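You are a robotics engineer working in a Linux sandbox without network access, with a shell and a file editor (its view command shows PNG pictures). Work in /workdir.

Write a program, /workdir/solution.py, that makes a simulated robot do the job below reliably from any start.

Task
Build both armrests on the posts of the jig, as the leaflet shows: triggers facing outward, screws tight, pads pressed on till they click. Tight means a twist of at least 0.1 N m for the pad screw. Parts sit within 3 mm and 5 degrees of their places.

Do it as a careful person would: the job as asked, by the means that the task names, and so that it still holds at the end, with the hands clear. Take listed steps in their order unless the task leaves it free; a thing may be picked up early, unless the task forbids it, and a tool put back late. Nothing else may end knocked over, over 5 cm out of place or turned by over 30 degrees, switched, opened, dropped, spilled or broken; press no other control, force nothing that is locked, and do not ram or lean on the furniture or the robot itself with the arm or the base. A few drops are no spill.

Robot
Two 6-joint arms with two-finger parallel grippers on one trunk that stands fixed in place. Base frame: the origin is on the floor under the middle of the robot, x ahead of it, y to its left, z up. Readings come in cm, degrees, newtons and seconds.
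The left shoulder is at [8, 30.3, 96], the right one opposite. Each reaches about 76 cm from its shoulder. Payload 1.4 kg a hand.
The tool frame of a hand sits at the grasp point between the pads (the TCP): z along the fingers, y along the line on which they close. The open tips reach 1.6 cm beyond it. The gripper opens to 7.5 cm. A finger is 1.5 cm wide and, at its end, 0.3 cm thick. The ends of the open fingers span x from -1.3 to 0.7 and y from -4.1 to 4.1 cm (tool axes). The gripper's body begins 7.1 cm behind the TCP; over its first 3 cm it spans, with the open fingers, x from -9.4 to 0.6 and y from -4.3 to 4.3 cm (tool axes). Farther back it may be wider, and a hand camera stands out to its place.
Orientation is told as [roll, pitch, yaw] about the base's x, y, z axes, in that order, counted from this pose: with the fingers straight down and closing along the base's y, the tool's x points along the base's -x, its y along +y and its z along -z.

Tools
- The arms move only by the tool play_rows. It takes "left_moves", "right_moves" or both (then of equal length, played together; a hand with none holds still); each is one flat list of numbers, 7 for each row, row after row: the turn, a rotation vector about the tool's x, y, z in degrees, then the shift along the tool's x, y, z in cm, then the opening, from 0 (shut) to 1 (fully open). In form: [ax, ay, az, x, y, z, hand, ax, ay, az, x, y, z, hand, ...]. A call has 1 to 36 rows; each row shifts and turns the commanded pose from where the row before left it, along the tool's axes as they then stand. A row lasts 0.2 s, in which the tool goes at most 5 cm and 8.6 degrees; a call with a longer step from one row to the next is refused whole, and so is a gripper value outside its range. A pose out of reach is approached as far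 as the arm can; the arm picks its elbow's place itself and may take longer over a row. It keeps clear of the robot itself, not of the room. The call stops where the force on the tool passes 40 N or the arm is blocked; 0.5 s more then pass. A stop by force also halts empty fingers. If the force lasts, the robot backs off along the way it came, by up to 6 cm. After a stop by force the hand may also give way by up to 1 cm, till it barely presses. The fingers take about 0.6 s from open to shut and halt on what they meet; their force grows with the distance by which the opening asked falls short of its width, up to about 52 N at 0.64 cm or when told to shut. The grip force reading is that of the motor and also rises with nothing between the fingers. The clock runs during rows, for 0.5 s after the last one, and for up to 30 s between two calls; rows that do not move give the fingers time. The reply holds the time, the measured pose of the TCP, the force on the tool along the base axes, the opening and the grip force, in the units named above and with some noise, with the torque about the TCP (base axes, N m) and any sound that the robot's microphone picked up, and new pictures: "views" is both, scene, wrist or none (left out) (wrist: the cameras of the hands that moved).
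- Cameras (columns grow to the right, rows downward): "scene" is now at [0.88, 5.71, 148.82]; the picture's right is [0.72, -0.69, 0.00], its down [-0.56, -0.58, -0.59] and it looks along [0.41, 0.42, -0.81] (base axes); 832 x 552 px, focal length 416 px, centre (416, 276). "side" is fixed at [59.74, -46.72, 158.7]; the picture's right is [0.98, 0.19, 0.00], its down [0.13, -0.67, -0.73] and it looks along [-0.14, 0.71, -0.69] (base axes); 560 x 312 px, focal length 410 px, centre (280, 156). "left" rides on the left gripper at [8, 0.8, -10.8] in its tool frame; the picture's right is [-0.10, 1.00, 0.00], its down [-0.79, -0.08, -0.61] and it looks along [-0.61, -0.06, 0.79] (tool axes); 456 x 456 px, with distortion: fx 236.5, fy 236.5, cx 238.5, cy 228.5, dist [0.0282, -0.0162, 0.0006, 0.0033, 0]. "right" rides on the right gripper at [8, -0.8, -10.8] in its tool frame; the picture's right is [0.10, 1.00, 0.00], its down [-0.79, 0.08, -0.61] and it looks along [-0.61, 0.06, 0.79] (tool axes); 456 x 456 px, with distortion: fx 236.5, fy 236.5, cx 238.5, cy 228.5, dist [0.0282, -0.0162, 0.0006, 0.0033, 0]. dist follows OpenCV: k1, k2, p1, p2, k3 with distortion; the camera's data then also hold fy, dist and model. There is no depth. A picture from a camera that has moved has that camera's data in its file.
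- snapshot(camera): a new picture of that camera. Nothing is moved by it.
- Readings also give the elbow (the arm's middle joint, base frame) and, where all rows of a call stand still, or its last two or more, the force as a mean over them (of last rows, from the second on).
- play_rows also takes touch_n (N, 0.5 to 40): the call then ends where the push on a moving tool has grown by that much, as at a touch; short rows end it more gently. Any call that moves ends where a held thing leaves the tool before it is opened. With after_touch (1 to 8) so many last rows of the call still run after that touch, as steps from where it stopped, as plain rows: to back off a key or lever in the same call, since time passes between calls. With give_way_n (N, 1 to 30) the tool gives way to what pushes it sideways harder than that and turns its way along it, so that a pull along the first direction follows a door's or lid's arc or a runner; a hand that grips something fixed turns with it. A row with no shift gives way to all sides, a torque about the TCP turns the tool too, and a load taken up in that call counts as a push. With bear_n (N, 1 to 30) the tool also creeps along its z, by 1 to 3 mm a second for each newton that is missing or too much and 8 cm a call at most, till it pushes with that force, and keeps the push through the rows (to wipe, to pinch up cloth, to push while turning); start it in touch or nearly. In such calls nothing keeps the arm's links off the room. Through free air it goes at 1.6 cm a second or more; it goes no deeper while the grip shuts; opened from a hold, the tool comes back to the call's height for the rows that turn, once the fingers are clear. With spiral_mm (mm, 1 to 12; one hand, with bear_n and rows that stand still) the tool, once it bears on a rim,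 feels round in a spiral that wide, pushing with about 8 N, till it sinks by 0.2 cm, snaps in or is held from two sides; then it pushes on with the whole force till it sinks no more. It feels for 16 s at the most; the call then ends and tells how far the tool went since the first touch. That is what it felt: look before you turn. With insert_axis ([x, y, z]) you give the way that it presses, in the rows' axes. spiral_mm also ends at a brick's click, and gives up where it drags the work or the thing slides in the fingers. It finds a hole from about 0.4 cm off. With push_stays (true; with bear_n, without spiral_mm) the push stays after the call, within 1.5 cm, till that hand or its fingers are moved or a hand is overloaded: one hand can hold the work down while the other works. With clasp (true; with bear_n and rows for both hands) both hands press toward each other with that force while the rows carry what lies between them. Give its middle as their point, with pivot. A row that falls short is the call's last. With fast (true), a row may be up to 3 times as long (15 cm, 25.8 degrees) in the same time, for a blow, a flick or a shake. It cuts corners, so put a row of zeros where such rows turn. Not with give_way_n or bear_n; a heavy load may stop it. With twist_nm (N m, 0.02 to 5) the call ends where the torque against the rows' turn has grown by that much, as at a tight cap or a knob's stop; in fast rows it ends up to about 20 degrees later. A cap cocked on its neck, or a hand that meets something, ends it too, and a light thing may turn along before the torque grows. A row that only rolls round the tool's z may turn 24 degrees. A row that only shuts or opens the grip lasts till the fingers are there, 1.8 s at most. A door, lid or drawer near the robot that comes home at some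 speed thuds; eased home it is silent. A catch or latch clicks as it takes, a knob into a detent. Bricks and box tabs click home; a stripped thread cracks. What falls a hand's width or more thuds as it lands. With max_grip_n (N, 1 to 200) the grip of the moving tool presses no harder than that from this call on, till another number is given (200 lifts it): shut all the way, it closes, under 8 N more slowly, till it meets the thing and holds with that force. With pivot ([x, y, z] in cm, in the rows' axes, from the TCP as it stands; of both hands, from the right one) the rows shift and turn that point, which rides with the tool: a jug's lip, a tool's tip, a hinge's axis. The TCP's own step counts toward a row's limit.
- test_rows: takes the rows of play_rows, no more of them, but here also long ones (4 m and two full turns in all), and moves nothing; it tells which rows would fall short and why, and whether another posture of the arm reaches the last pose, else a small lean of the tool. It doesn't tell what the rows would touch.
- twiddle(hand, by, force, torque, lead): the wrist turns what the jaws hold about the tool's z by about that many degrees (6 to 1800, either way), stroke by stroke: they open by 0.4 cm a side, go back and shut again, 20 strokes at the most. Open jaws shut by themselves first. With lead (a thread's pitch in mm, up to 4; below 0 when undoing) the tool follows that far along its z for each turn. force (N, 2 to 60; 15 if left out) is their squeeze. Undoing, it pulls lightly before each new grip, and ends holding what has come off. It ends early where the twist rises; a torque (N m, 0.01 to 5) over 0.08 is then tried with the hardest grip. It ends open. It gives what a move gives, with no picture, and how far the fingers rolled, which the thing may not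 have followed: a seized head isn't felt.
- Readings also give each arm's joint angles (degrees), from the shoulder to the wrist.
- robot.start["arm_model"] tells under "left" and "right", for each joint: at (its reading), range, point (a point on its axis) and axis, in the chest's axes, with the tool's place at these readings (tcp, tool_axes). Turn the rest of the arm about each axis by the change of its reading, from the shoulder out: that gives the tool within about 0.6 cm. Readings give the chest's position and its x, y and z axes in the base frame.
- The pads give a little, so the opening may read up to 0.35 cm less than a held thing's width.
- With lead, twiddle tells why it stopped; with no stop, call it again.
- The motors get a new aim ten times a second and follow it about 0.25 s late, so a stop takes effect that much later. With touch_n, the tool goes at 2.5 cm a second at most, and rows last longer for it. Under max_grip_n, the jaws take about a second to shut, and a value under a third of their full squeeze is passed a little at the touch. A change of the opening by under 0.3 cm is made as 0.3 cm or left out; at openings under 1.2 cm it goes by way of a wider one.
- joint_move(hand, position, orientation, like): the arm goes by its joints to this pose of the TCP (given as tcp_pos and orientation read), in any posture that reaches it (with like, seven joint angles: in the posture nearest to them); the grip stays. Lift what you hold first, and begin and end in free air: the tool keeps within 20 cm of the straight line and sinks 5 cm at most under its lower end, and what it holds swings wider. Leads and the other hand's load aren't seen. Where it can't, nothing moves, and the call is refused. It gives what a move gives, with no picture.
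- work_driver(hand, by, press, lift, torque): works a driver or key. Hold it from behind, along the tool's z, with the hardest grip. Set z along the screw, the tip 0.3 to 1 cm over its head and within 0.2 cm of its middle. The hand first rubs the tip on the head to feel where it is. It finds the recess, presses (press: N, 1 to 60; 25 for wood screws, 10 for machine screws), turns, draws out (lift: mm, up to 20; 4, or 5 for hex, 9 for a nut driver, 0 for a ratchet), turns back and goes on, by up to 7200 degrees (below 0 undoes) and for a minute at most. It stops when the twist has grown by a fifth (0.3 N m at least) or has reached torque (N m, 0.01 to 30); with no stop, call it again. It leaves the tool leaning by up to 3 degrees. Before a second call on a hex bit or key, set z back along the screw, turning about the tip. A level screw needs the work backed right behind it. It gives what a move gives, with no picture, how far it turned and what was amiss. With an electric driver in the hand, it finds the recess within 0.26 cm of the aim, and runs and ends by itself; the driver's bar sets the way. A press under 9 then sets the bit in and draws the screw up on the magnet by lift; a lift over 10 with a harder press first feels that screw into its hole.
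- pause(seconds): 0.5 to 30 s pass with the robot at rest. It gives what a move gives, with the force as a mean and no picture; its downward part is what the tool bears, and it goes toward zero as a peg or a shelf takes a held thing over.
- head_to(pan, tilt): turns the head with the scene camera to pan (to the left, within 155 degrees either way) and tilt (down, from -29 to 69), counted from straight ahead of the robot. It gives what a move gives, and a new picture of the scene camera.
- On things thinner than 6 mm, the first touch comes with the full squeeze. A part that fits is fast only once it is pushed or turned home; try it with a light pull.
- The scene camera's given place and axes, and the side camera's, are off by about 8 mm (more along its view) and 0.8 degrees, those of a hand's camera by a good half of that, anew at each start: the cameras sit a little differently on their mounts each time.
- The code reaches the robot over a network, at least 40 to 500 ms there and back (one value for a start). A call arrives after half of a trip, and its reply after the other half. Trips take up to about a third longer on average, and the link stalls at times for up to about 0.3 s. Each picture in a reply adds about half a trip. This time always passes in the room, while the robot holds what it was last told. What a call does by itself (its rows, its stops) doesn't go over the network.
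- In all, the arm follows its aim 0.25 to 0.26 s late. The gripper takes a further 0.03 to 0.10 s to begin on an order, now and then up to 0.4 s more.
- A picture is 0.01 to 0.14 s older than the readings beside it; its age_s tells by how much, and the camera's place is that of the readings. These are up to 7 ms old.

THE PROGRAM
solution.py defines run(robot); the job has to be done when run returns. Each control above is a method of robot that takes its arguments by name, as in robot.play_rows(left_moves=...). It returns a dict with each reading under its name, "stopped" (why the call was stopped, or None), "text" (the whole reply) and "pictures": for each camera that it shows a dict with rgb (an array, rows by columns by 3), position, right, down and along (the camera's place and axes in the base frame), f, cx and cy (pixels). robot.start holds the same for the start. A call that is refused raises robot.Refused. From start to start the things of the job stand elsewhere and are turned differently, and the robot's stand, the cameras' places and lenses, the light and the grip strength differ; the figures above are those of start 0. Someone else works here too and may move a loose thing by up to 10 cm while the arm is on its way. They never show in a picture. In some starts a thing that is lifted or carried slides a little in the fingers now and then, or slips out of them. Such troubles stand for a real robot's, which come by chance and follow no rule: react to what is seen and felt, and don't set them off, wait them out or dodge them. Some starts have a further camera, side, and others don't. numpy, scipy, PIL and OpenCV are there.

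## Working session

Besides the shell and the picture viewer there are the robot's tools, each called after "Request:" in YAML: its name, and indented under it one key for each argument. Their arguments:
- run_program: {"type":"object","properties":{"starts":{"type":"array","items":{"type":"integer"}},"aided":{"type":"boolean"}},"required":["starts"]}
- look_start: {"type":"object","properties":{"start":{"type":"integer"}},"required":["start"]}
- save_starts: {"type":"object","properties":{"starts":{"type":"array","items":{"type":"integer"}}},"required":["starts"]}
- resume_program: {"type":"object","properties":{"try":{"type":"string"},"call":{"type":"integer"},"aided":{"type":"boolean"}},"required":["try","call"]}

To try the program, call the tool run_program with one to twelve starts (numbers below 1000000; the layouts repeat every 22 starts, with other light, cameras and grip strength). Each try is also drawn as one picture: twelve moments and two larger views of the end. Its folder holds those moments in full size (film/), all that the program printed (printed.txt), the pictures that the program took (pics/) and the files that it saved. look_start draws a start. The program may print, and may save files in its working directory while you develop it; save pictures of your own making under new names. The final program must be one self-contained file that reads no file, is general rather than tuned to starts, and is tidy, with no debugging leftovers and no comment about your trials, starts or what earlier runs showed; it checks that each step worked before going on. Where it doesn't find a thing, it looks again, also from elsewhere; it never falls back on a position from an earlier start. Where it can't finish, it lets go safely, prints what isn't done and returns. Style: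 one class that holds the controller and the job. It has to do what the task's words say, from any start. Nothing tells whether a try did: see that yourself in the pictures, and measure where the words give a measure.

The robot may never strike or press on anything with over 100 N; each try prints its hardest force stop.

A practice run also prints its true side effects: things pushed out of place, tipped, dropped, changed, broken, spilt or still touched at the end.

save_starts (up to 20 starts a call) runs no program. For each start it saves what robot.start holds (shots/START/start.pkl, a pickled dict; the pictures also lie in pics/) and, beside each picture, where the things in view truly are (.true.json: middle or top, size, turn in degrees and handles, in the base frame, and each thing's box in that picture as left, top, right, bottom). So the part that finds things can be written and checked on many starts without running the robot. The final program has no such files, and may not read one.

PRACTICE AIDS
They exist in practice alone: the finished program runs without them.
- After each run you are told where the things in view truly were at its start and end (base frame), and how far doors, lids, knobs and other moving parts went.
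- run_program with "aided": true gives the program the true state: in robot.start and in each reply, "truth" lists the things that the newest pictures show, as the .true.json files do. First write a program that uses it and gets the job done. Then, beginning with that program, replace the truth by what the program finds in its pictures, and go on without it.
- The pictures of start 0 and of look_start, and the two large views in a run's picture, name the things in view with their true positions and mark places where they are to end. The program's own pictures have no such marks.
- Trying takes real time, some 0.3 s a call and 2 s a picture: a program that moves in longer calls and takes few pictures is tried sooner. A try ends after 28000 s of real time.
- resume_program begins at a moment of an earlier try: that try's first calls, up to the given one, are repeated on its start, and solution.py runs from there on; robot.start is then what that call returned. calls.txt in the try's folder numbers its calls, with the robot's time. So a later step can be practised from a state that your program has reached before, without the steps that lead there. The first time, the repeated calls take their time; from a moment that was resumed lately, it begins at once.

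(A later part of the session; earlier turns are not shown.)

```bash
cd /workdir && cat src/d_look.py
```

```text
    # ------------------------------------------------------------ looking

    def robot_bodies(self):
        """Both arms as they stand now; returns the hands by name, and all parts that can hide something."""
        hands, parts = {}, []
        for arm in self.arms.values():
            poses = link_poses(arm, self.joints(arm))
            hand = hands[arm.name] = body('palm', poses[3], sigma=HAND_DOUBT)
            parts += [hand, body('camera', np.eye(4), hand)] + finger_bodies(hand, arm.width)
            parts += [body(kind, pose) for kind, pose in zip(('upper arm', 'forearm', 'wrist'), poses)]
        return hands, parts

    def views(self, *arms):
        """What the cameras of these hands see now."""
        hands, parts = self.robot_bodies()
        found = []
        for arm in arms:
            picture = self.reply.get('pictures', {}).get(arm.name) or self.call('snapshot', camera=arm.name)['pictures'][arm.name]
            hand = hands[arm.name]
            view = make_view(picture, body('block', arm.mount, hand), [p for p in parts if p.kind != 'camera' or p.parent is not hand])
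            view.hand, view.hands, view.arm = hand, hands, arm
            found.append(view)
        return found

    def head_view(self, pan, tilt):
        picture = self.call('head_to', pan=float(pan), tilt=float(tilt))['pictures']['scene']
        return make_view(picture, body('block', picture_pose(picture)), self.robot_bodies()[1])

    def viewpoints(self, arm, target, near, far, gap=2.0, clear=True, count=3000):
        """Joint angles from which the hand's camera looks at a point, and the ways from the point to the camera."""
        random = self.random.uniform
        outward = np.degrees(np.arctan2(target[1] - 30 * arm.side, target[0] - 6))
        tools = (rot(Z, outward + random(-50, 50, count)) @ rot(Y, random(-85, 30, count)) @ rot(X, random(-45, 45, count))
                 @ FINGERS_DOWN @ rot(Z, random(-110, 110, count)))
        rays = unit(np.c_[random(-0.25, 0.25, count), random(-0.5, -0.3, count), np.ones(count)]) * random(near, far, (count, 1))
        cameras = tools @ arm.mount
        tools[:, :3, 3] = target - cameras[:, :3, 3] - (cameras[:, :3, :3] @ rays[..., None])[..., 0]
        q = inverse(arm, tools)
        q = q[(joint_room(q) > 2) & (q[:, 2] > 34) & (altitude(tools) > self.headroom())]
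        eyes = (forward(arm, q) @ arm.mount)[:, :3, 3]
        if clear:
            hands, parts = self.robot_bodies()
            partner = [(part, 0.2) for part in parts if hands[self.other(arm).name] in lineage(part)]
            free = ~hidden(eyes, target, partner + [(thing, -0.05) for thing in self.things if thing.kind not in SHINY])
            q, eyes = q[free], eyes[free]
        q, eyes = q[:450], eyes[:450]
        gaps = [self.clearance(arm, q[k:k + 150], max(arm.width, arm.opening)) for k in range(0, len(q), 150)]
        free = np.concatenate(gaps + [[]]) > gap
        return q[free], eyes[free] - target

    def go_and_look(self, arm, goal):
        self.travel(arm, goal, hold=3, views='wrist')
        if abs(arm.last_move.goal - self.joints(arm))[:3].max() > 1.2:
            # A late arm may still have been on its way when the picture was taken.
            self.call('pause', seconds=1)
        return self.views(arm)[0]

    def trust(self, arm, hand):
        """Till its next long move, reckon the arm's pose from where a fit has found its hand."""
        arm.base = world(hand) @ inv(hand.pose) @ arm.base

    def astir(self, arm):
        return abs(self.joints(arm) - PARKED).max() > 8

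    def park(self, *arms):
        """Swing arms out of the way; where one hems the other in, that one goes first."""
        arms = list(filter(self.astir, arms))
        if arms and self.apart(arms[0], self.joints(arms[0]), self.joints(self.other(arms[0]))) < 8 and not self.route(arms[0], PARKED, 20):
            arms = [self.other(arms[0]), arms[0]]
        for arm in arms:
            self.travel(arm, PARKED)

    # ------------------------------------------------------------ the bench

    def find_jig(self, view):
        """The jig in a picture, starting from its red clamp; None if it isn't there."""
        best, least = None, 0.6
        for spots in patches(view, (view.colour[..., 0] > 0.7) & (view.colour[..., 1] > -0.2), 40, TABLE + 2.5):
            centre = spots.mean(0)
            _, spread, axes = np.linalg.svd(spots - centre, full_matrices=False)
            length, width = spread[:2] * np.sqrt(12 / len(spots))
            if 5 < length < 12 and 1.5 < width < 4.5 and norm(centre[:2]) < 95:
                ahead = axes[0] * np.sign(axes[0] @ centre)
                jig = body('jig', flat(*centre[:2], np.degrees(np.arctan2(ahead[1], ahead[0]))), sigma=[2, 2, 2, 3, 3, 6])
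                seen, share = fit([(view, jig)], [jig], (10, 8, 6, 4, 3, 2, 2), 6)[0]
                if seen > 150 and share > least:
                    best, least = jig, share
        return best

    def set_up(self):
        """Find the jig and the driver, and note what stands round the working area."""
        self.things = [zone(np.eye(4), (10, 100, -100, 100, 0, TABLE + 10))]
        self.park(*self.arms.values())
        pan, tilt = self.robot.start['head pan, tilt']
        for turn in (0, 25, -25, 50, -50):
            view = self.head_view(pan + turn, tilt)
            jig = self.find_jig(view)
            if jig:
                break
        else:
            raise Trouble('the jig was not found')
        eye, seen = world(view.camera)[:3, 3], world(jig)
        centre = eye + (seen[:3, 3] - eye) * (TABLE - eye[2]) / (seen[2, 3] - eye[2])
        self.jig = body('jig', flat(*centre[:2], yaw_of(seen)))
        self.things += [self.jig, zone(self.jig.pose, *SURROUNDINGS)]
        self.find_leaflet(self.find_driver())
        self.calibrate()
        del self.things[0]
        grid = np.array(list(itertools.product(*(np.arange(*span, 2.0) for span in WORKING_AREA.T), [0.4])))
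        cells = apply(self.jig.pose, grid)
        self.cells = cells[(np.hypot(cells[:, 0] - 6, abs(cells[:, 1]) - 30) < 76) & (cells[:, 0] > 17)]
        self.posts = [Record(side=side, parts={}, plan={}, driven={}, tight=set()) for side in (1, -1)]
        for post, kind in itertools.product(self.posts, ('column', 'plate')):
            seat = self.seats(kind, post)[0]
            post.plan[kind] = body(kind, seat.host.pose @ seat.offset)

    def overview(self):
        """The head camera's view of the working area, set true by the jig."""
        self.park(*self.arms.values())
        x, y = self.jig.pose[:2, 3]
        view = self.head_view(np.degrees(np.arctan2(y, x)) + self.random.uniform(-6, 6), 55)
        view.camera.sigma = 0.8
        fit([(view, self.jig)], self.things, (8, 6, 4, 3, 2, 2), 8)
        accept(view.camera)
        view.camera.sigma = None
        return view

    def find_leaflet(self, view):
        """Keep the arms off the leaflet, which leans back from the line where its white meets the mat."""
        white = (abs(view.colour - [0.17, 0.14, 0.45]) < [0.08, 0.09, 0.4]).all(-1)
        spots = apply(inv(self.jig.pose), np.vstack(patches(view, white, 600, TABLE) + [np.zeros((0, 3))]))
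        spots, lines = spots[(abs(spots[:, :2] - [25, 18]) < [19, 30]).all(1)], [(50, 0, 13)]
        for yaw in range(-18, 19) if len(spots) else ():
            ahead = (spots - [0, 18, 0]) @ rot(Z, yaw)[:3, 0]
            foot = np.percentile(ahead, 0.5)
            lines.append(((ahead < foot + 1).sum(), yaw, foot))
        _, yaw, foot = max(lines)
        self.note('leaflet', max(lines))
        self.things.append(zone(self.jig.pose @ shift(y=18) @ rot(Z, yaw) @ shift(foot - 0.7) @ rot(Y, 18), (0, 20, -30, 31, -5, 30)))

    def find_driver(self):
        """Find the driver in its holder; returns the view that showed it."""
        for _ in range(3):
            view = self.overview()
            for spots in patches(view, (view.colour[..., 1] > 0.55) & (view.colour[..., 0] < 0), 150, TABLE + 17.5):
                if norm(spots.mean(0) - self.jig.pose[:3, 3]) < 45:
                    foot = body('block', flat(*spots.mean(0)[:2], yaw_of(self.jig.pose)), sigma=[2, 2, 0.05, 0.1, 0.1, 2])
                    pair = [body('driver', DRIVER_STOWED, foot), body('holder', np.eye(4), foot)]
                    if fit([(view, item) for item in pair], pair, (8, 6, 4, 3, 2, 2), 5)[:, 1].min() > 0.6:
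                        self.driver, self.holder = (body(item.kind, world(item)) for item in pair)
                        self.things += [self.driver, self.holder]
                        return view
        raise Trouble('the electric driver was not found')

    # ------------------------------------------------------------ calibration

    def calibrate(self):
        """Learn where the arms and their cameras truly are, from pictures of the jig and of the fingers."""
        records, guess = [], np.zeros(len(CALIBRATION_DOUBT))
        for arm in self.arms.values():
            self.park(self.other(arm))
            options, rays = self.viewpoints(arm, apply(self.jig.pose, [-3, 0, 3]), 22, 40, 3)
            rays, novelty, taken, fingers = unit(rays), 0, 0, []
            for opening in (7.5, 6, 4.5, 3.2) * 4:
                k = np.argmax((novelty if taken else rays[:, 2]) - 0.0015 * norm(options - self.joints(arm)))
                change = np.minimum(norm(rays - rays[k]), 0.6) + 0.003 * np.minimum(norm(options - options[k]), 100)
                novelty = np.minimum(novelty, change) if taken else change
                arm.opening = opening
                view = self.go_and_look(arm, inverse(arm, forward(Record(side=arm.side, base=arm.base), options[k])))
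                if len(fingers) < 4:
                    fingers.append((view, arm.width))
                    self.place_camera(arm, fingers)
                jig = self.sight_jig(view)
                if jig:
                    records.append(Record(arm=arm, read=arm.read, slack=arm.slack / arm.backlash.clip(1e-6), seen=inv(world(view.camera)) @ world(jig),
                                          weight=np.linalg.cholesky(np.linalg.inv(jig.covariance + np.diag(VIEW_NOISE) ** 2)).T))
                    guess = self.solve_calibration(records, guess)
                    taken += 1
                else:
                    rays[k, 2] = -9
                if taken == 10:
                    break
            if taken < 5:
                raise Trouble('the %s camera could not be calibrated' % arm.name)

    def place_camera(self, arm, pictures):
        """Find where a hand's camera sits from pictures of its fingers, given as (view, opening)."""
        results = []
        for x, y in sorted(itertools.product((0, -0.6, 0.6), repeat=2), key=norm):
            camera = body('block', arm.given_mount @ shift(x, y), sigma=[0.4, 0.4, 0.7, 0.3, 0.3, 0.3])
            views = [Record(**{**vars(view), 'camera': camera, 'robot_parts': finger_bodies(None, width)}) for view, width in pictures]
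            share = fit([(view, finger) for view in views for finger in view.robot_parts[:2]], [], (6, 4, 3, 2, 2), 6)[:, 1].mean()
            results.append((share, world(camera)))
            if share > 0.9:
                break
        arm.given_mount = max(results, key=first)[1]
        self.note('camera', len(results), max(results, key=first)[0], arm.given_mount[:3, 3])

    def sight_jig(self, view):
        """The jig as a hand's camera sees it, though the camera's pose be some degrees off; None if it can't be made out."""
        clamp, nudge = apply(self.jig.pose, [0, 0, 2.3]), np.zeros(3)
        red = patches(view, (view.colour[..., 0] > 0.7) & (view.colour[..., 1] > -0.2), 150, clamp[2])
        red = [spots for spots in red if norm(spots.mean(0) - clamp) < 7]
        if red:
            nudge = np.vstack(red).mean(0) - clamp
        for offset, turn, slide in ((0, 0, 8), (1, 0, 10), (1, 4, 10), (1, -4, 10), (1, 0, 20), (1, 8, 14), (1, -8, 14)):
            jig = body('jig', shift(*offset * nudge) @ self.jig.pose @ rot(Z, turn), sigma=[2, 2, 2, 4, 4, 4])
            seen, share = fit([(view, jig)], [jig], (10, 8, 6, 4, 3, 2, 2), slide)[0]
            if seen > 150 and share > 0.72:
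                return jig
        return None

    def solve_calibration(self, records, guess):
        """Fit joint offsets, shoulders and camera mounts so that all sightings put the jig in one place."""
        def models(x):
            away = self.jig.pose @ inv(self.jig.pose @ flat(*x[:3], 0))
            for arm, p in zip(self.arms.values(), x[3:].reshape(2, -1)):
                yield arm, Record(side=arm.side, offset=p[:6], base=away @ arm.nominal.base @ from_step(SHOULDER_SAG + p[6:12]),
                                  mount=arm.given_mount @ from_step(p[12:18]), backlash=BACKLASH + [p[18], 0, 0, 0, 0, 0])

        def misses(x):
            found = [x / CALIBRATION_DOUBT]
            for arm, model in models(x):
                own = [(r.read + model.offset + r.slack * model.backlash, r.seen, r.weight) for r in records if r.arm is arm]
                if own:
                    q, seen, weights = map(np.array, zip(*own))
                    found.append((weights @ to_step(inv(self.jig.pose) @ forward(model, q) @ model.mount @ seen)[..., None]).ravel())
            return np.concatenate(found)

        best = least_squares(misses, guess, loss='soft_l1', f_scale=2, x_scale=CALIBRATION_DOUBT, max_nfev=15).x
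        for arm, model in models(best):
            vars(arm).update(vars(model), usual_base=model.base, backlash=abs(model.backlash))
        return best

    # ------------------------------------------------------------ loose parts

    def loose(self, kind):
        return [thing for thing in self.things if thing.kind == kind and thing.loose]

    def forget(self, thing):
        self.things = [other for other in self.things if other is not thing]
        if thing.sure:
            self.last_seen, self.counted = thing.pose[:3, 3], False
            self.mislaid.add(thing.kind)

    def candidates(self, view, kind, known, centre, reach):
        """The parts of a kind that a view shows round a place: for each its score, its pose and whether it is beyond doubt."""
        eye, found = world(view.camera)[:3, 3], []
        fixtures = self.obstacles([thing for thing in self.things if thing.kind != 'block'])
        for rests in [RESTS[kind]] + [[rest] for rest in FALLEN.get(kind, []) if kind in self.mislaid]:
            fallen = rests is not RESTS[kind]
            for score, pose in detect(view, kind, known, centre, reach, 4 + 4 * (kind in SHINY), rests):
                place = apply(inv(self.jig.pose), pose[:3, 3])[:2]
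                barred = pose[0, 3] < 17.5 and abs(pose[1, 3]) < 45 or box_gap(np.r_[pose[:2, 3], TABLE + 0.2, 0][None], *fixtures) < -0.5
                plain, share = bool(kind not in SHINY or norm(pose[:3, 3] - eye) < 32), 0
                good = score > (0.25 if plain or kind == 'spring' else 0.15) and not barred and (place == place.clip(*WORKING_AREA)).all()
                if good and plain:
                    pose, share = recognise(view, kind, pose, known)
                    least = (0.45, 1.03) if fallen and kind in SHINY else (0.68, 1.12) if fallen else (0.55, 1.12)
                    good = share > least[0] and score + share > least[1]
                if good:
                    sure = plain and score > 0.5 * (kind in ('plate', 'pad', 'trigger'))
                    found.append(Record(merit=score + share - 0.05 * fallen, score=score, kind=kind, pose=pose, sure=sure))
        found.sort(key=lambda part: -part.merit)
        return [part for k, part in enumerate(found) if not any(same_place(part, better) for better in found[:k])]

    def take_stock(self, view, centre, reach):
        """Bring the list of loose parts up to date with what a view shows round a place; notes which of them it shows for sure."""
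        view.hand.sigma, view.shown = None, []
        eye = world(view.camera)[:3, 3]
        earlier = [thing for thing in self.things if thing.loose and norm(thing.pose[:2, 3] - centre[:2]) < reach]
        known = [thing for thing in self.things if thing not in earlier]
        for kind in LOOKS:
            for part in self.candidates(view, kind, known, centre, reach):
                distance = norm(part.pose[:3, 3] - eye)
                twin = min((t for t in earlier if t.kind == kind), key=lambda t: norm(top_of(t) - top_of(part)), default=None)
                if twin is None or not same_place(twin, part, 1.8):
                    twin = body(kind, part.pose)
                    twin.loose, twin.distance = True, np.inf
                    self.things.append(twin)
                else:
                    earlier.remove(twin)
                if distance < max(twin.distance, PARTS[kind].distance + 6):
                    twin.pose, twin.distance, twin.score = part.pose, distance, part.score
                twin.sure |= part.sure
                known.append(twin)
                view.shown += [twin] * part.sure
        for thing in earlier:
            middle = apply(thing.pose, [PARTS[thing.kind].middle])
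            if in_view(view, middle, known)[0] and norm(middle[0] - eye) < (max(thing.distance + 10, 32) if thing.kind in SHINY else 150):
                if not thing.sure or likeness(view.colour[silhouettes(view, [thing], 0) > 0], thing.kind).mean() < 0.2:
                    self.forget(thing)
        for plate, small in itertools.product(self.loose('plate'), self.loose('screw') + self.loose('spring')):
            if plate.sure and (abs(apply(inv(plate.pose), top_of(small))[:2]) < FOOTPRINTS['plate'][:2]).all():
                self.forget(small)
        view.shown, view.hand.sigma = [thing for thing in view.shown if thing in self.things], HAND_DOUBT
        self.note('stock', centre[:2], [(t.kind[:3], *t.pose[:2, 3].round().astype(int).tolist(), round(t.score, 2)) for t in known if t.loose and (t in view.shown or reach > 20)])

    def survey(self):
        """Take stock of the whole working area with the head camera."""
        view = self.overview()
        view.hand = Record()
        self.take_stock(view, apply(self.jig.pose, [-5, 0, 0]), 60)
        self.unseen = np.where(in_view(view, self.cells, self.things), 0.1, 1.0) + (norm((self.cells - self.last_seen)[:, :2]) < 13)

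    def examine(self, place, distance):
        """Look down on a place from close by, and take stock there; returns the view, if there is a way to one."""
        self.unseen[norm(self.cells - place) < 10] *= 0.5
        distance = max(distance, self.headroom() + 14)
        for extra in (0, 7, 15):
            options = []
            for arm in self.arms.values():
                if not arm.held:
                    q, rays = self.viewpoints(arm, place, distance - 3 + extra, distance + 3 + extra)
                    merits = np.minimum(unit(rays)[:, 2], 0.93) + 0.1 * np.sign(place[1]) * arm.side - 0.0007 * norm(q - self.joints(arm))
                    for spot in disc(*place, 1.2)[::4]:
                        covered = hidden(place + rays, spot, [(thing, 0) for thing in self.things if not thing.loose])
                        merits -= 0.12 * covered * (not covered.all())
                    for spot, ray in self.vain_looks:
                        merits -= 0.3 * (norm(spot - place) < 4) * np.maximum(1 - 2 * norm(unit(rays) - ray), 0)
                    options += [(merit + self.random.uniform(0, 0.05), arm, goal) for merit, goal in zip(merits, q)]
            if options and (max(options, key=first)[0] > 0.5 or extra == 15):
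                _, arm, goal = max(options, key=first)
                self.park(self.other(arm))
                arm.opening = FULL_OPENING
                view = self.go_and_look(arm, goal)
                self.take_stock(view, place, 13)
                near = (norm(self.cells - place) < 12) & (norm(self.cells - world(view.camera)[:3, 3]) < 31)
                self.unseen[near & in_view(view, self.cells, self.things)] *= 0.05
                return view
        return None

    def look_at(self, thing):
        """See a loose thing anew from close by; returns the view and the thing, which is None if it is not there."""
        place = top_of(thing)
        for _ in range(1 + (thing.sure or thing.score > 0.4)):
            view = self.examine(place, PARTS[thing.kind].distance)
            seen = [other for other in view.shown if other.kind == thing.kind] if view else []
            if seen:
                break
            self.vain_looks += [(place, unit(world(view.camera)[:3, 3] - place))] if view else []
        if thing not in seen:
            self.forget(thing)
        return view, min(seen, key=lambda other: norm(other.pose[:3, 3] - place), default=None)

    def locate(self, kind, count, sweep=True):
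        """Look about till so many loose parts of a kind are known for sure; returns whether they are."""
        while sum(thing.sure for thing in self.loose(kind)) < count:
            guesses = [thing for thing in self.loose(kind) if not thing.sure]
            free = box_gap(np.c_[self.cells, np.zeros(len(self.cells))][:, None], *self.obstacles()) > 0.2
            hopes = (norm(self.cells[:, None] - self.cells) < 9) @ (self.unseen * free)
            if guesses:
                self.look_at(max(guesses, key=lambda thing: thing.score))
            elif sweep and hopes.max() > 1.2:
                self.examine(self.cells[(hopes * free).argmax()], 20)
            else:
                return False
        return True
```

```bash
cd /workdir && cat src/b2_models.py src/b4_detect.py && cat ed.py t_r.py
```

```text
# ---------------------------------------------------------------- how things look: lists of convex pieces

def prism(x0, x1, y0, y1, z0, z1, corner=0.0, bevel=0.0):
    """Corners of a box with rounded upright edges and rounded rims."""
    arc = np.radians(np.linspace(0, 90, 6 if corner > 0.5 else 4 if corner else 1))
    rims = [(bevel * (1 - np.sin(a)), bevel * (1 - np.cos(a))) for a in np.radians([0, 30, 60, 90] if bevel else [0])]
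    return np.array([[(x1 if sx > 0 else x0) - sx * (corner - (corner - inset) * np.cos(a)),
                      (y1 if sy > 0 else y0) - sy * (corner - (corner - inset) * np.sin(a)), z]
                     for rise, inset in rims for z in (z0 + rise, z1 - rise)
                     for sx in (1, -1) for sy in (1, -1) for a in arc])


def disc(x, y, z, radius):
    a = np.linspace(0, 2 * np.pi, 24, endpoint=False)
    return np.c_[x + radius * np.cos(a), y + radius * np.sin(a), np.full(24, z)]


def rod(x, y, z0, z1, radius, top_radius=None):
    return np.vstack([disc(x, y, z0, radius), disc(x, y, z1, top_radius or radius)])


def piece(*corners, outline=True, solid=True):
    """A convex solid, or a flat mark on one. Solids hide what lies behind them."""
    points = np.vstack(corners)
    solid = solid and np.linalg.svd(points - points.mean(0), compute_uv=False)[2] > 1e-6
    planes = np.unique(ConvexHull(points).equations.round(4), axis=0) if solid else None
    centre = (points.min(0) + points.max(0)) / 2
    return Record(points=points, planes=planes, outline=outline, centre=centre, radius=norm(points - centre).max())


def slab(x0, x1, y0, y1, z0, z1, corner=0.0):
    """A box whose top face shows against its sides."""
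    return [piece(prism(x0, x1, y0, y1, z0, z1, corner)), piece(prism(x0, x1, y0, y1, z1, z1, corner))]


def post_pieces(side):
    top = prism(-1.61, 1.61, 6.29, 7.71, 9.5, 9.5) * [1, side, 1]
    holes = [piece(disc(0, z, 7.92 * side, 0.22)[:, [0, 2, 1]]) for z in np.linspace(3.96, 8.38, 5)]
    return [piece(prism(-1.8, 1.8, 6.1, 7.91, 1.96, 9.04) * [1, side, 1], top), piece(top)] + holes


def column_pieces():
    walls = [(-1.89, 1.89, 1.22, 4.79, 6, 8.4), (1.13, 1.89, 0.74, 1.3, 6, 8.4), (-1.89, -1.13, -0.1, 1.3, 6, 8.4), (-1.89, 1.89, -0.1, 1.3, 6, 6.8)]
    return ([piece(prism(-1.5, 1.5, -2.39, 2.39, 0, 6, 0.2)), piece(prism(-1.89, 1.89, -4.79, 4.79, 6, 8.4), solid=False),
             piece(prism(-1.13, 1.13, -1.22, 1.22, 8.4, 8.4)), piece(disc(0, 3.6, 8.4, 0.31)), piece(disc(0, -3.6, 8.4, 0.31))]
            + [piece(prism(*wall) * [1, side, 1], outline=False) for wall in walls for side in (1, -1)])


def finger_pieces():
    levels = [np.array([[0.61, 0, z], [0.61, thick, z], [back, inner, z], [back, inner + 0.26, z]])
              for z, thick, back, inner in [(1.47, 0.25, -0.43, 0), (1.14, 0.34, -0.8, 0), (-0.06, 0.55, -1.76, 0),
                                            (-1.26, 0.75, -2.87, 0.07), (-2.46, 1.23, -4.16, 0.19)]]
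    return [piece(upper, lower, outline='rim') for upper, lower in zip(levels, levels[1:])]


PAD_TOP = prism(-2.77, 2.77, -10.01, 10.01, -1, PAD_HEIGHT, 1.79, 0.84)
SHINY = ('spring', 'screw')
MODELS = {
    'jig': (slab(-6, 6, -12.5, 12.5, 0.1, 1.35) + slab(-4, 4, -1.17, 1.17, 2.2, 2.65) + slab(-14.03, -11.02, -8, 8, 0, 1.55)
            + [piece(prism(-2.15, 2.15, -7.9, 7.9, 1.5, 1.96)), piece(prism(-5.73, -4.46, -2.27, 2.27, 1.5, 1.5))]
            + [piece(disc(x, y, 1.47, 0.39)) for x in (-4.8, 4.8) for y in (-11.32, 11.32)]
            + [piece(disc(x, 0, 2.65, 0.39)) for x in (-3.1, 3.1)]
            + [piece(disc(-12.52, y, 1.55, 0.28)) for y in (-5.4, -1.8, 1.8, 5.4)] + post_pieces(1) + post_pieces(-1)),
    'column': column_pieces(),
    'trigger': slab(-2.43, -0.28, -1.19, 1.19, 0, 1.45) + [
        piece(prism(-0.28, 0.92, -0.68, 0.68, 0, 1.45)), piece(prism(0.92, 2.43, -1.18, 1.18, 0, 1.45, 0.25, 0.25)),
        piece(disc(-1.35, 0, 1.45, 0.65))],
    'spring': [piece(rod(0, 0, 0, 1.82, 0.59))],
    'plate': [piece(prism(-1.98, 1.98, -7, 7, 0, 0.2)), piece(prism(-1.98, -1.78, -7, 7, 0, 1.08)), piece(prism(1.78, 1.98, -7, 7, 0, 1.08)),
              piece(disc(0, 0, 0.2, 0.72)), piece(disc(0, 3.6, 0.2, 0.41)), piece(disc(0, -3.6, 0.2, 0.41))],
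    'screw': [piece(rod(0, 0, 0, 0.32, 0.47), disc(0, 0, 0.44, 0.2), outline='rim'),
              piece(rod(0, 0, -1.25, 0, 0.245), disc(0, 0, -1.4, 0.13), outline='rim')],
    'pad': [piece(PAD_TOP[PAD_TOP[:, 2] > 1], prism(-2.77, 2.77, -10.01, 10.01, 0, 0, 1.79))],
    'driver': [piece(prism(-2.1, 2.1, -2.09, 2.09, 11.4, 22, 0.59, 0.56)), piece(rod(0, 0, 8.77, 9.58, 0.68, 1.45), disc(0, 0, 11.4, 1.45)),
               piece(rod(0, 0, 0.89, 8.8, 0.32), disc(0, 0, 0.04, 0.07)),
               piece(prism(-2.91, -1.2, -0.38, 0.38, 9.99, 10.85)), piece(prism(1.2, 2.08, -0.38, 0.38, 9.99, 10.85))],
    'holder': slab(-3.24, 3.7, -13.71, 5.22, 0, 7.04) + [piece(disc(0, 0, 7.04, 0.37)), piece(rod(0, -8.5, 7.5, 19.6, 1.5), outline=False)],
    'block': [],
    'finger': finger_pieces(),
    'finger base': [piece(prism(-4.2, 0.7, 0, 1.3, -2.6, -2.6), prism(-7.4, 0.7, 0, 2.3, -4.6, -4.6), outline=False),
                    piece(prism(-9.6, 0.8, 0, 2.5, -6.4, -4.6), outline=False)],
    'palm': [piece(prism(-9.7, 0.9, -4.6, 4.6, -8.8, -5.2), outline=False), piece(rod(-4.4, 0, -20, -8.8, 3.2), outline=False)],
    'camera': [piece(prism(7, 10.4, -2.2, 2.2, -13.7, -10.3), outline=False), piece(prism(-2, 8, -1, 1, -12.7, -11.5), outline=False)],
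    'upper arm': [piece(prism(-4.5, 4.5, -5.5, 5.5, -4, 31), outline=False)],
    'forearm': [piece(prism(-10, 0, -5, 5, -3, 8), prism(-9.5, -2.5, -4.5, 4.5, 8, 28), outline=False)],
    'wrist': [piece(prism(-4, 4, -4.5, 4.5, -3, 11), outline=False), piece(prism(-9.7, -4, -3, 3, 4.4, 10.4), outline=False)],
}



# ---------------------------------------------------------------- finding loose parts

# Colour against the mat, its spread, and the cell size (cm) at which a part is searched for.
LOOKS = {
    'pad': ([0.16, 0.13, -1.15], [0.05, 0.06, 0.4], 0.5),
    'column': ([0.16, 0.13, -0.95], [0.05, 0.06, 0.5], 0.4),
    'plate': ([0.21, -0.1, 0.05], [0.045, 0.08, 0.55], 0.3),
    'trigger': ([0.72, -0.43, -0.5], [0.17, 0.22, 0.6], 0.2),
    'screw': ([0.21, -0.14, -0.2], [0.06, 0.07, 0.7], 0.1),
    'spring': ([0.15, 0.06, -0.3], [0.05, 0.06, 0.9], 0.1),
}
YELLOW = -0.5


def likeness(colour, kind):
    """How much of each colour is that of a part; small parts are seen blended with the mat."""
    mean, spread = np.float32(LOOKS[kind][:2])
    share = np.clip(colour[..., :1] / mean[0], 0, 1) if kind in SHINY else np.float32([1])
    return share[..., 0] / (1 + (((colour - share * mean) / spread) ** 2).sum(-1) ** 2 / 25)


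def silhouettes(view, items, margin):
    mask = np.zeros(view.rgb.shape[:2], np.uint8)
    for item in items:
        local = inv(world(view.camera)) @ world(item)
        for part in MODELS[item.kind]:
            corners = apply(local, part.points)
            if corners[:, 2].min() > 1:
                cv2.fillConvexPoly(mask, cv2.convexHull(pixels(view, corners).round().astype(np.int32)), 1)
    return cv2.dilate(mask, np.ones((2 * margin + 1,) * 2))


def stencil(kind, pose, eye, middle, cell, half):
    """Weights that favour a part's silhouette, as the eye sees it on a level plane, and those of a band round it."""
    mask = np.zeros((2 * half + 1,) * 2, np.uint8)
    for part in MODELS[kind]:
        rays = apply(pose, part.points) - eye
        corners = (eye + rays * (middle[2] - eye[2]) / np.minimum(rays[:, 2:], -1) - middle)[:, :2] / cell + half
        cv2.fillConvexPoly(mask, cv2.convexHull((16 * corners).round().astype(np.int32)), 1, shift=4)
    band = cv2.dilate(mask, cv2.getStructuringElement(cv2.MORPH_ELLIPSE, (9, 9))) - cv2.dilate(mask, np.ones((3, 3)))
    return np.float32(mask / mask.sum()), np.float32(band / max(band.sum(), 1))


def detect(view, kind, known, centre, reach, count, rests):
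    """The likeliest poses of a kind of part on the table near a place, in one of some rests, as (score, pose), best first."""
    cell, eye = LOOKS[kind][2], world(view.camera)[:3, 3]
    corners = np.vstack([part.points for part in MODELS[kind]])
    size = np.ptp(corners, axis=0)
    height = TABLE + (0.4 if kind == 'screw' else size[2] / 2)
    half = int(0.75 * size.max() / cell) + 6
    steps = np.arange(-int(reach / cell) - 2 * half, int(reach / cell) + 2 * half + 1) * cell
    spots = np.dstack([*np.meshgrid(centre[0] + steps, centre[1] + steps), np.full((len(steps),) * 2, height)])
    uv = project(view, spots.reshape(-1, 3)).reshape(len(steps), -1, 2).astype(np.float32)
    covered = silhouettes(view, known + view.robot_parts, 2) > 0
    alike = likeness(view.colour, kind)
    busy = np.maximum(alike, (0.9 if kind in SHINY else 0.5) * np.clip(view.colour[..., 0] / 0.15, 0, 1))
    busy *= np.clip((view.colour[..., 1] - YELLOW) / 0.2, 0, 1) if kind in SHINY else 1
    alike, busy = (cv2.remap(np.float32(np.where(covered, 0.15, layer)), uv, None, cv2.INTER_LINEAR, borderValue=0.15)
                   for layer in (alike, busy))
    width = np.sqrt(size.min() * size.max()) / cell
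    blobs = cv2.GaussianBlur(alike, (0, 0), 0.3 * width) - cv2.GaussianBlur(busy, (0, 0), 0.9 * width)
    blobs[norm(spots[..., :2] - centre[:2]) > reach] = 0

    def match(at, rest, yaw, slack):
        window = tuple(slice(k - half - slack, k + half + slack + 1) for k in at)
        inside, band = stencil(kind, flat(*spots[at][:2], yaw) @ rest, eye, spots[at], cell, half)
        scores = cv2.matchTemplate(alike[window], inside, cv2.TM_CCORR) - cv2.matchTemplate(busy[window], band, cv2.TM_CCORR)
        _, score, _, place = cv2.minMaxLoc(scores)
        return score, (at[0] + place[1] - slack, at[1] + place[0] - slack), rest, yaw

    found = []
    for _ in range(count):
        seed = np.unravel_index(blobs.argmax(), blobs.shape)
        if blobs[seed] < 0.06:
            break
        best = max((match(seed, rest, yaw, half // 2) for rest, period in rests for yaw in range(0, period, 12)), key=first)
        for turn in (6, 3, 2):
            best = max((match(best[1], best[2], best[3] + k * turn, half // 6) for k in (-2, -1, 0, 1, 2)), key=first)
        found.append((best[0], flat(*spots[best[1]][:2], best[3]) @ best[2]))
        blobs[norm(spots - spots[seed]) < 0.6 * size.min() + 0.3] = 0
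        blobs[(abs(apply(inv(found[-1][1]), spots)[..., :2]) < size[:2] / 2 + 0.2 * size.max() + 0.4).all(-1)
              & (norm(spots[..., :2] - found[-1][1][:2, 3]) < size.max())] = 0
    found.sort(key=first, reverse=True)
    return [(score, pose) for k, (score, pose) in enumerate(found)
            if all(norm(pose[:2, 3] - better[:2, 3]) > 0.8 * size.min() + 0.3 for _, better in found[:k])]


def same_place(one, other, small=1.0):
    """Whether two sightings of a kind of part are of the same one; small parts count as two if they are farther apart than small."""
    return norm(top_of(one)[:2] - top_of(other)[:2]) < (small if one.kind in SHINY else 2.3 if one.kind == 'trigger' else 3.8)


def loosened(kind, pose, sigma, pivot=None, parent=None):
    """A body that a fit may shift and turn about a pivot."""
    pivot = pose if pivot is None else pivot
    return body(kind, inv(pivot) @ pose, body('block', pivot, parent, sigma))


def resting(kind, pose, spread=0.6, turn=6):
    """A body that may slide and turn on the table; a fallen column may also lean on something."""
    leaning = kind == 'column' and pose[2, 2] < 0.7
    pivot = apply(pose, PARTS[kind].middle) if leaning else pose[:3, 3]
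    part = loosened(kind, pose, [spread, spread, *((0.5, 5, 5) if leaning else (0.04, 0.15, 0.15)), turn], shift(*pivot))
    part.loose = True
    return part


def brightness(view, pose, points):
    uv = project(view, apply(pose, points)).astype(np.float32)
    return cv2.remap(view.colour[..., 2], uv[None], None, cv2.INTER_LINEAR, borderMode=cv2.BORDER_REPLICATE)[0]


def turned_right(view, kind, pose):
    """Of a pose and its half turn, the one in which a column's slot or a trigger's cup lies where the picture has it."""
    def evidence(option):
        if kind == 'column':
            gap, wall = ([[x, y, 8.4] for x in (1.35, 1.5, 1.65) for y in ys] for ys in (np.linspace(-0.5, 0.5, 5), (-2, -1.6, 1.6, 2)))
        else:
            gap, wall = disc(-1.35, 0, 1.45, 0.35), disc(-1.35, 0, 1.45, 0.9)
        return abs(brightness(view, option, gap) - np.median(brightness(view, option, wall))).mean()

    return max(pose, pose @ rot(Z, 180), key=evidence) if kind in ('column', 'trigger') else pose


def recognise(view, kind, pose, known):
    """Fit a part's outline from a rough pose; returns the pose, and the share of the outline that lies on edges."""
    part = resting(kind, turned_right(view, kind, pose), turn=20 if kind == 'screw' else 6)
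    seen, share = fit([(view, part)], known + [part], (3, 3, 2, 2) if kind in SHINY else (6, 5, 4, 3, 2, 2), 3)[0]
    return turned_right(view, kind, world(part)), share * (seen > 10)


def in_view(view, points, others, margin=0.5):
    uv = project(view, points)
    inside = (uv > 30).all(1) & (uv < np.array(view.rgb.shape[1::-1]) - 30).all(1)
    return inside & ~hidden(points, world(view.camera)[:3, 3], [(item, margin) for item in others + view.robot_parts])


def clutter(view, plate, others):
    """How strongly something stands out against the floor of a plate, and where along the plate that is."""
    x, y = np.meshgrid(np.arange(-1.6, 1.65, 0.1), np.arange(-6.8, 6.85, 0.1))
    floor = np.c_[x.ravel(), y.ravel(), np.full(x.size, 0.2)]
    grey = brightness(view, plate.pose, floor).reshape(x.shape)
    plain = np.minimum(np.hypot(x, y) - 0.72, np.hypot(x, abs(y) - 3.6) - 0.41) > 0.25
    plain &= in_view(view, apply(plate.pose, floor), others, 0.3).reshape(x.shape)
    odd = plain * np.minimum(abs(grey - median_filter(grey, (55, 1), mode='mirror')), 0.5)
    odd = cv2.GaussianBlur(odd, (0, 0), 3.5, borderType=cv2.BORDER_CONSTANT)
    return odd.max(), y.ravel()[odd.argmax()]


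def patches(view, mask, least, height):
    """For each patch of at least so many pixels in a mask, where its rays meet a level plane."""
    _, labels, stats, _ = cv2.connectedComponentsWithStats(mask.astype(np.uint8))
    return [on_plane(view, np.argwhere(labels == k)[:, ::-1], height) for k in np.nonzero(stats[1:, 4] >= least)[0] + 1]


def zone(pose, *boxes):
    """Room that the arms keep out of."""
    item = body('block', pose)
    item.boxes = boxes
    return item
def sub(p,a,b):
    p='/workdir/src/'+p;s=open(p).read();assert a in s,(p,a);open(p,'w').write(s.replace(a,b))
def between(p,a,b,new):
    p='/workdir/src/'+p;s=open(p).read();i=s.index(a);j=s.index(b,i) if b else len(s);open(p,'w').write(s[:i]+new+s[j:])
from sim import *
t0=time.time()
D=setup(4);t=body('screw',flat(68,8.5,30)@RESTS['screw'][0][0]);t.loose=t.sure=True;t.score=1;D.things.append(t)
for k in range(3): D.mount('column')
print(D.story,time.time()-t0)
D=setup(0);D.things=[x for x in D.things if not x.loose or x.kind=='pad'];t=max(D.loose('pad'),key=lambda t:t.pose[0,3])
for k in range(2): D.carry(None,t)
print(D.story,time.time()-t0)
```

```bash
cd /workdir && cat devb.py full.py off2.py mk.py light.py
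```

```text
import pickle,sys,glob,os,traceback,time
SRC=''.join(open(f).read() for f in sorted(glob.glob('/workdir/src/*.py')))
open('/tmp/SRC.py','w').write(SRC)
exec(compile(SRC,'/tmp/SRC.py','exec'))
np.set_printoptions(precision=2,suppress=True,linewidth=220)
KIND={'arm column':'column','height trigger':'trigger','trigger spring':'spring','pad plate':'plate','pad screw':'screw','arm pad':'pad','electric cross screwdriver':'driver'}
def overlay(view,items,others=None,box=None,sc=2,gam=.75):
    rgb=np.clip(view.rgb,0,255)
    if box is None: box=(0,0,rgb.shape[1],rgb.shape[0])
    x0,y0,x1,y1=box
    im=cv2.warpAffine(rgb,np.array([[sc,0,-x0*sc],[0,sc,-y0*sc]],float),(int((x1-x0)*sc),int((y1-y0)*sc)),flags=cv2.INTER_CUBIC)
    im=(255*(np.clip(im[...,::-1],0,255)/255.)**gam).astype(np.uint8).copy()
    for it in items:
        p,n,uv,_=outline_points(view,it,items if others is None else others)
        for u,nn in zip((uv-[x0,y0])*sc,n): cv2.circle(im,tuple(int(x) for x in np.round(u*16)),10,(255,255,0),-1,cv2.LINE_AA,4)
    return im
def around(view,p,half): 
    u=project(view,np.array(p,float));return (u[0]-half,u[1]-half,u[0]+half,u[1]+half)
def fmt(a):
    if isinstance(a,np.ndarray): return '['+' '.join('%.2f'%x if abs(x)<10 else '%.0f'%x for x in a.ravel())+']'
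    return '%.2f'%a if isinstance(a,(float,np.floating)) else str(a)
def readlog(run,only=None):
    L=[]
    with open('runs/%s/log.pkl'%run,'rb') as f:
        while f.peek(1):
            e=pickle.load(f);L+=e if isinstance(e,list) else [e]
    return L
import json
class Halt(Exception): pass
class R0: start={}
class Dev(ArmrestBuilder):
    troubles=0
    def __init__(s,robot,state=None):
        s.log=[('start',{},dict(robot.start),{})];s.marks=[];s.out=open('notes.txt','w',buffering=1);s.t0=time.time()
        if state is None: s.n=0;super().__init__(robot)
        else: vars(s).update(pickle.load(open(state,'rb')));s.sounds=[];s.robot=robot;s.reply=robot.start;s.log*=s.n+1;[vars(a).setdefault('lens',make_view(pickle.load(open('/workdir/shots/14/start.pkl','rb'))['pictures'][a.name],None,[])) for a in s.arms.values()];[vars(a).setdefault('friction',np.ones(6)) for a in s.arms.values()];[vars(p).setdefault('driven',{}) for p in s.posts];vars(s).setdefault('last_seen',np.zeros(3));vars(s).setdefault('mislaid',set());vars(s).setdefault('vain_looks',[])
    def checkpoint(s,tag):
        if s.counted and not os.path.exists('state_inventory.pkl') and tag!='inventory': s.checkpoint('inventory')
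        if not os.path.exists('state_setup.pkl') and tag!='setup': s.checkpoint('setup')
        s.when=s.reply['time_s'];s.truths(tag)
        pickle.dump({k:v for k,v in vars(s).items() if k not in('robot','log','marks','out','t0','reply','troubles')},open('state_%s.pkl'%tag,'wb'));s.note('CHECKPOINT',tag,'t=%.0f real=%.0f'%(s.reply['time_s'],time.time()-s.t0))
    def note(s,*a,pictures=()):
        print(s.n,*map(fmt,a),file=s.out);s.troubles+=a[0]=='TROUBLE'
        for k,(v,items) in enumerate(pictures):
            it=[i for i in items if i.kind not in('jig','finger')][-1] if any(i.kind not in('jig','finger') for i in items) else items[0]
            c=apply(world(it),PARTS[it.kind].marks[0] if it.kind in PARTS else [0,0,0]);half=dict(pad=170,plate=130,column=130,driver=90,trigger=70).get(it.kind,48)
            cv2.imwrite('o%03d_%s_%d.jpg'%(s.n,a[0].split()[0],k),overlay(v,items,box=around(v,c,half),sc=230/half,gam=.7),[1,92])
    def call(s,control,**k):
        if s.robot is not R0:
            lim=json.load(open('/workdir/dev.json'))
            if time.time()-s.t0>lim['real'] or s.troubles>lim['troubles']: raise Halt('dev limit')
        d=super().call(control,**k);s.n+=1
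        s.flush()
        s.log.append((control,k,dict(d),{h:dict(q=s.joints(a),aim=a.aim.copy(),read=a.read.copy(),slack=a.slack.copy(),width=a.width,mount=a.mount,held=a.held and a.held.kind,grip=a.grip,base=a.base,offset=a.offset) for h,a in s.arms.items()}))
        if d.get('truth') and d.get('pictures'): s.seen_truth={(t['name'],tuple(t['centre'])):t for t in d['truth'] if t['name'] in KIND}
        extra=[l for l in d['text'].split('\n') if 'sound' in l.lower() or 'click' in l.lower() or 'heard' in l.lower()]
        if d.get('stopped') or extra: s.note('!! stopped',d.get('stopped'),extra)
        return d
    def play(s,arm,aims,**k):
        d=super().play(arm,aims,**k);s.log[-1][3][arm.name]['aim']=arm.aim.copy();return d
    def truths(s,tag):
        T=[t for t in getattr(s,'seen_truth',{}).values()]
        s.note('  truth',' '.join('%s(%.1f %.1f %.1f y%s t%s)'%(KIND[t['name']][:3],*t['centre'],t.get('yaw') and int(t['yaw']),t.get('tilt')) for t in T if t['centre'][2]>79.5 and KIND[t['name']]!='driver' or t.get('tilt',0)>4 and KIND[t['name']]!='screw'))
    def mark(s,*tag): s.marks.append((len(s.log)-1,*tag))
    def flush(s):
        if hasattr(s.robot,'play_rows'):
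            with open('log.pkl','ab') as f:
                for e in s.log: pickle.dump(e,f)
            s.log=[]
    def save(s): s.flush();s.note('END t=%.0f real=%.0f cpu=%.0f'%(s.reply['time_s'],time.time()-s.t0,time.process_time()))
    def tell(s,kind,near,cam='scene'):
        d=s.call('snapshot',camera=cam)
        T=[t for t in d.get('truth',[]) if KIND.get(t['name'])==kind and norm(np.array(t['centre'][:2])-near[:2])<9]
        s.note('TRUTH',kind,[(t['centre'],t.get('yaw'),t.get('tilt'),{k:v for k,v in t.items() if k not in('name','centre','size','yaw','tilt','foot_top_z')}) for t in T]);return T
from devb import *
import json
def run(robot):
    state=None
    if robot.start['time_s']>1:
        state=json.load(open('/workdir/resume.json'))
        if isinstance(state,list): state=min(state,key=lambda f:abs(pickle.load(open(f,'rb')).get('when',0)-robot.start['time_s']))
    D=Dev(robot,state)
    try: D.build();D.note('DONE' if not D.to_do() else 'GAVEUP')
    except Halt: D.note('HALTED')
    except Exception: D.note('FAILED',traceback.format_exc()[-700:])
    finally: D.save()
from dv import *
import devb
class R: start={}
def load(state): return Dev(R,state)
def restore(D,L,i,cams):
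    """put D into the state at log index i, with pictures from neighbouring snapshots"""
    for h,a in D.arms.items():
        s=L[i][3][h];a.read=s['read'];a.slack=s['slack'];a.base=s['base'];a.width=s['width'];a.offset=s['offset']
    D.reply={'pictures':{k:v for j in cams for k,v in L[j][2]['pictures'].items()}}
def pairs(L): return [i for i in range(1,len(L)-1) if L[i][0]==L[i+1][0]=='snapshot' and L[i-1][0]!='snapshot']
def view_at(D,L,i):
    restore(D,L,i,[i]);n=[k for k in L[i][2]['pictures'] if k in('left','right')][0]
    return D.views(D.arms[n])[0]
def loadrun(run,state):
    f=sorted(glob.glob('runs/%s/state_%s*.pkl'%(run,state)))[0];D=load(f);D.out=sys.stdout
    return D,readlog(run)
"""Builds final.py from src/, without the development notes."""
import ast,glob,re
src=''.join(open(f).read() for f in sorted(glob.glob('/workdir/src/*.py')))
tree=ast.parse(src);lines=src.split('\n');drop=set()
for n in ast.walk(tree):
    if isinstance(n,ast.Expr) and isinstance(n.value,ast.Call) and isinstance(n.value.func,ast.Attribute) and n.value.func.attr in('note','checkpoint'):
        drop|=set(range(n.lineno-1,n.end_lineno))
body='\n'.join(l for k,l in enumerate(lines) if k not in drop).rstrip('\n')
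head='''"""Builds both armrests on the posts of the jig.

The head camera finds the jig and the parts, and pictures of the jig calibrate the arms and their cameras. One hand
brings each part to its seat while the cameras of both hands watch it. The electric driver tightens the screws till its
clutch clicks, and the pads are pressed on till they snap home.
"""
'''
out=head+body+'\n\n\ndef run(robot):\n    ArmrestBuilder(robot).run()\n'
compile(out,'final.py','exec');open('/workdir/final.py','w').write(out);print(len(out.split('\n')),'lines')
from devb import *
def light(run):
    f='runs/%s/light.pkl'%run
    if not os.path.exists(f):
        L=readlog(run)
        pickle.dump([(c,k,{a:(list(b) if a=='pictures' else b) for a,b in d.items() if a!='arm_model'},s) for c,k,d,s in L],open(f,'wb'))
    return pickle.load(open(f,'rb'))
def runs(*tags): return [d.split('/')[1] for t in tags for d in sorted(glob.glob('runs/%s_*'%t)) if os.path.exists(d+'/log.pkl')]
def notes(run): return [(int(l.split()[0]),l.split(None,1)[1].strip()) for l in open('runs/%s/notes.txt'%run) if l[:1].isdigit() and ' ' in l.strip()]
```

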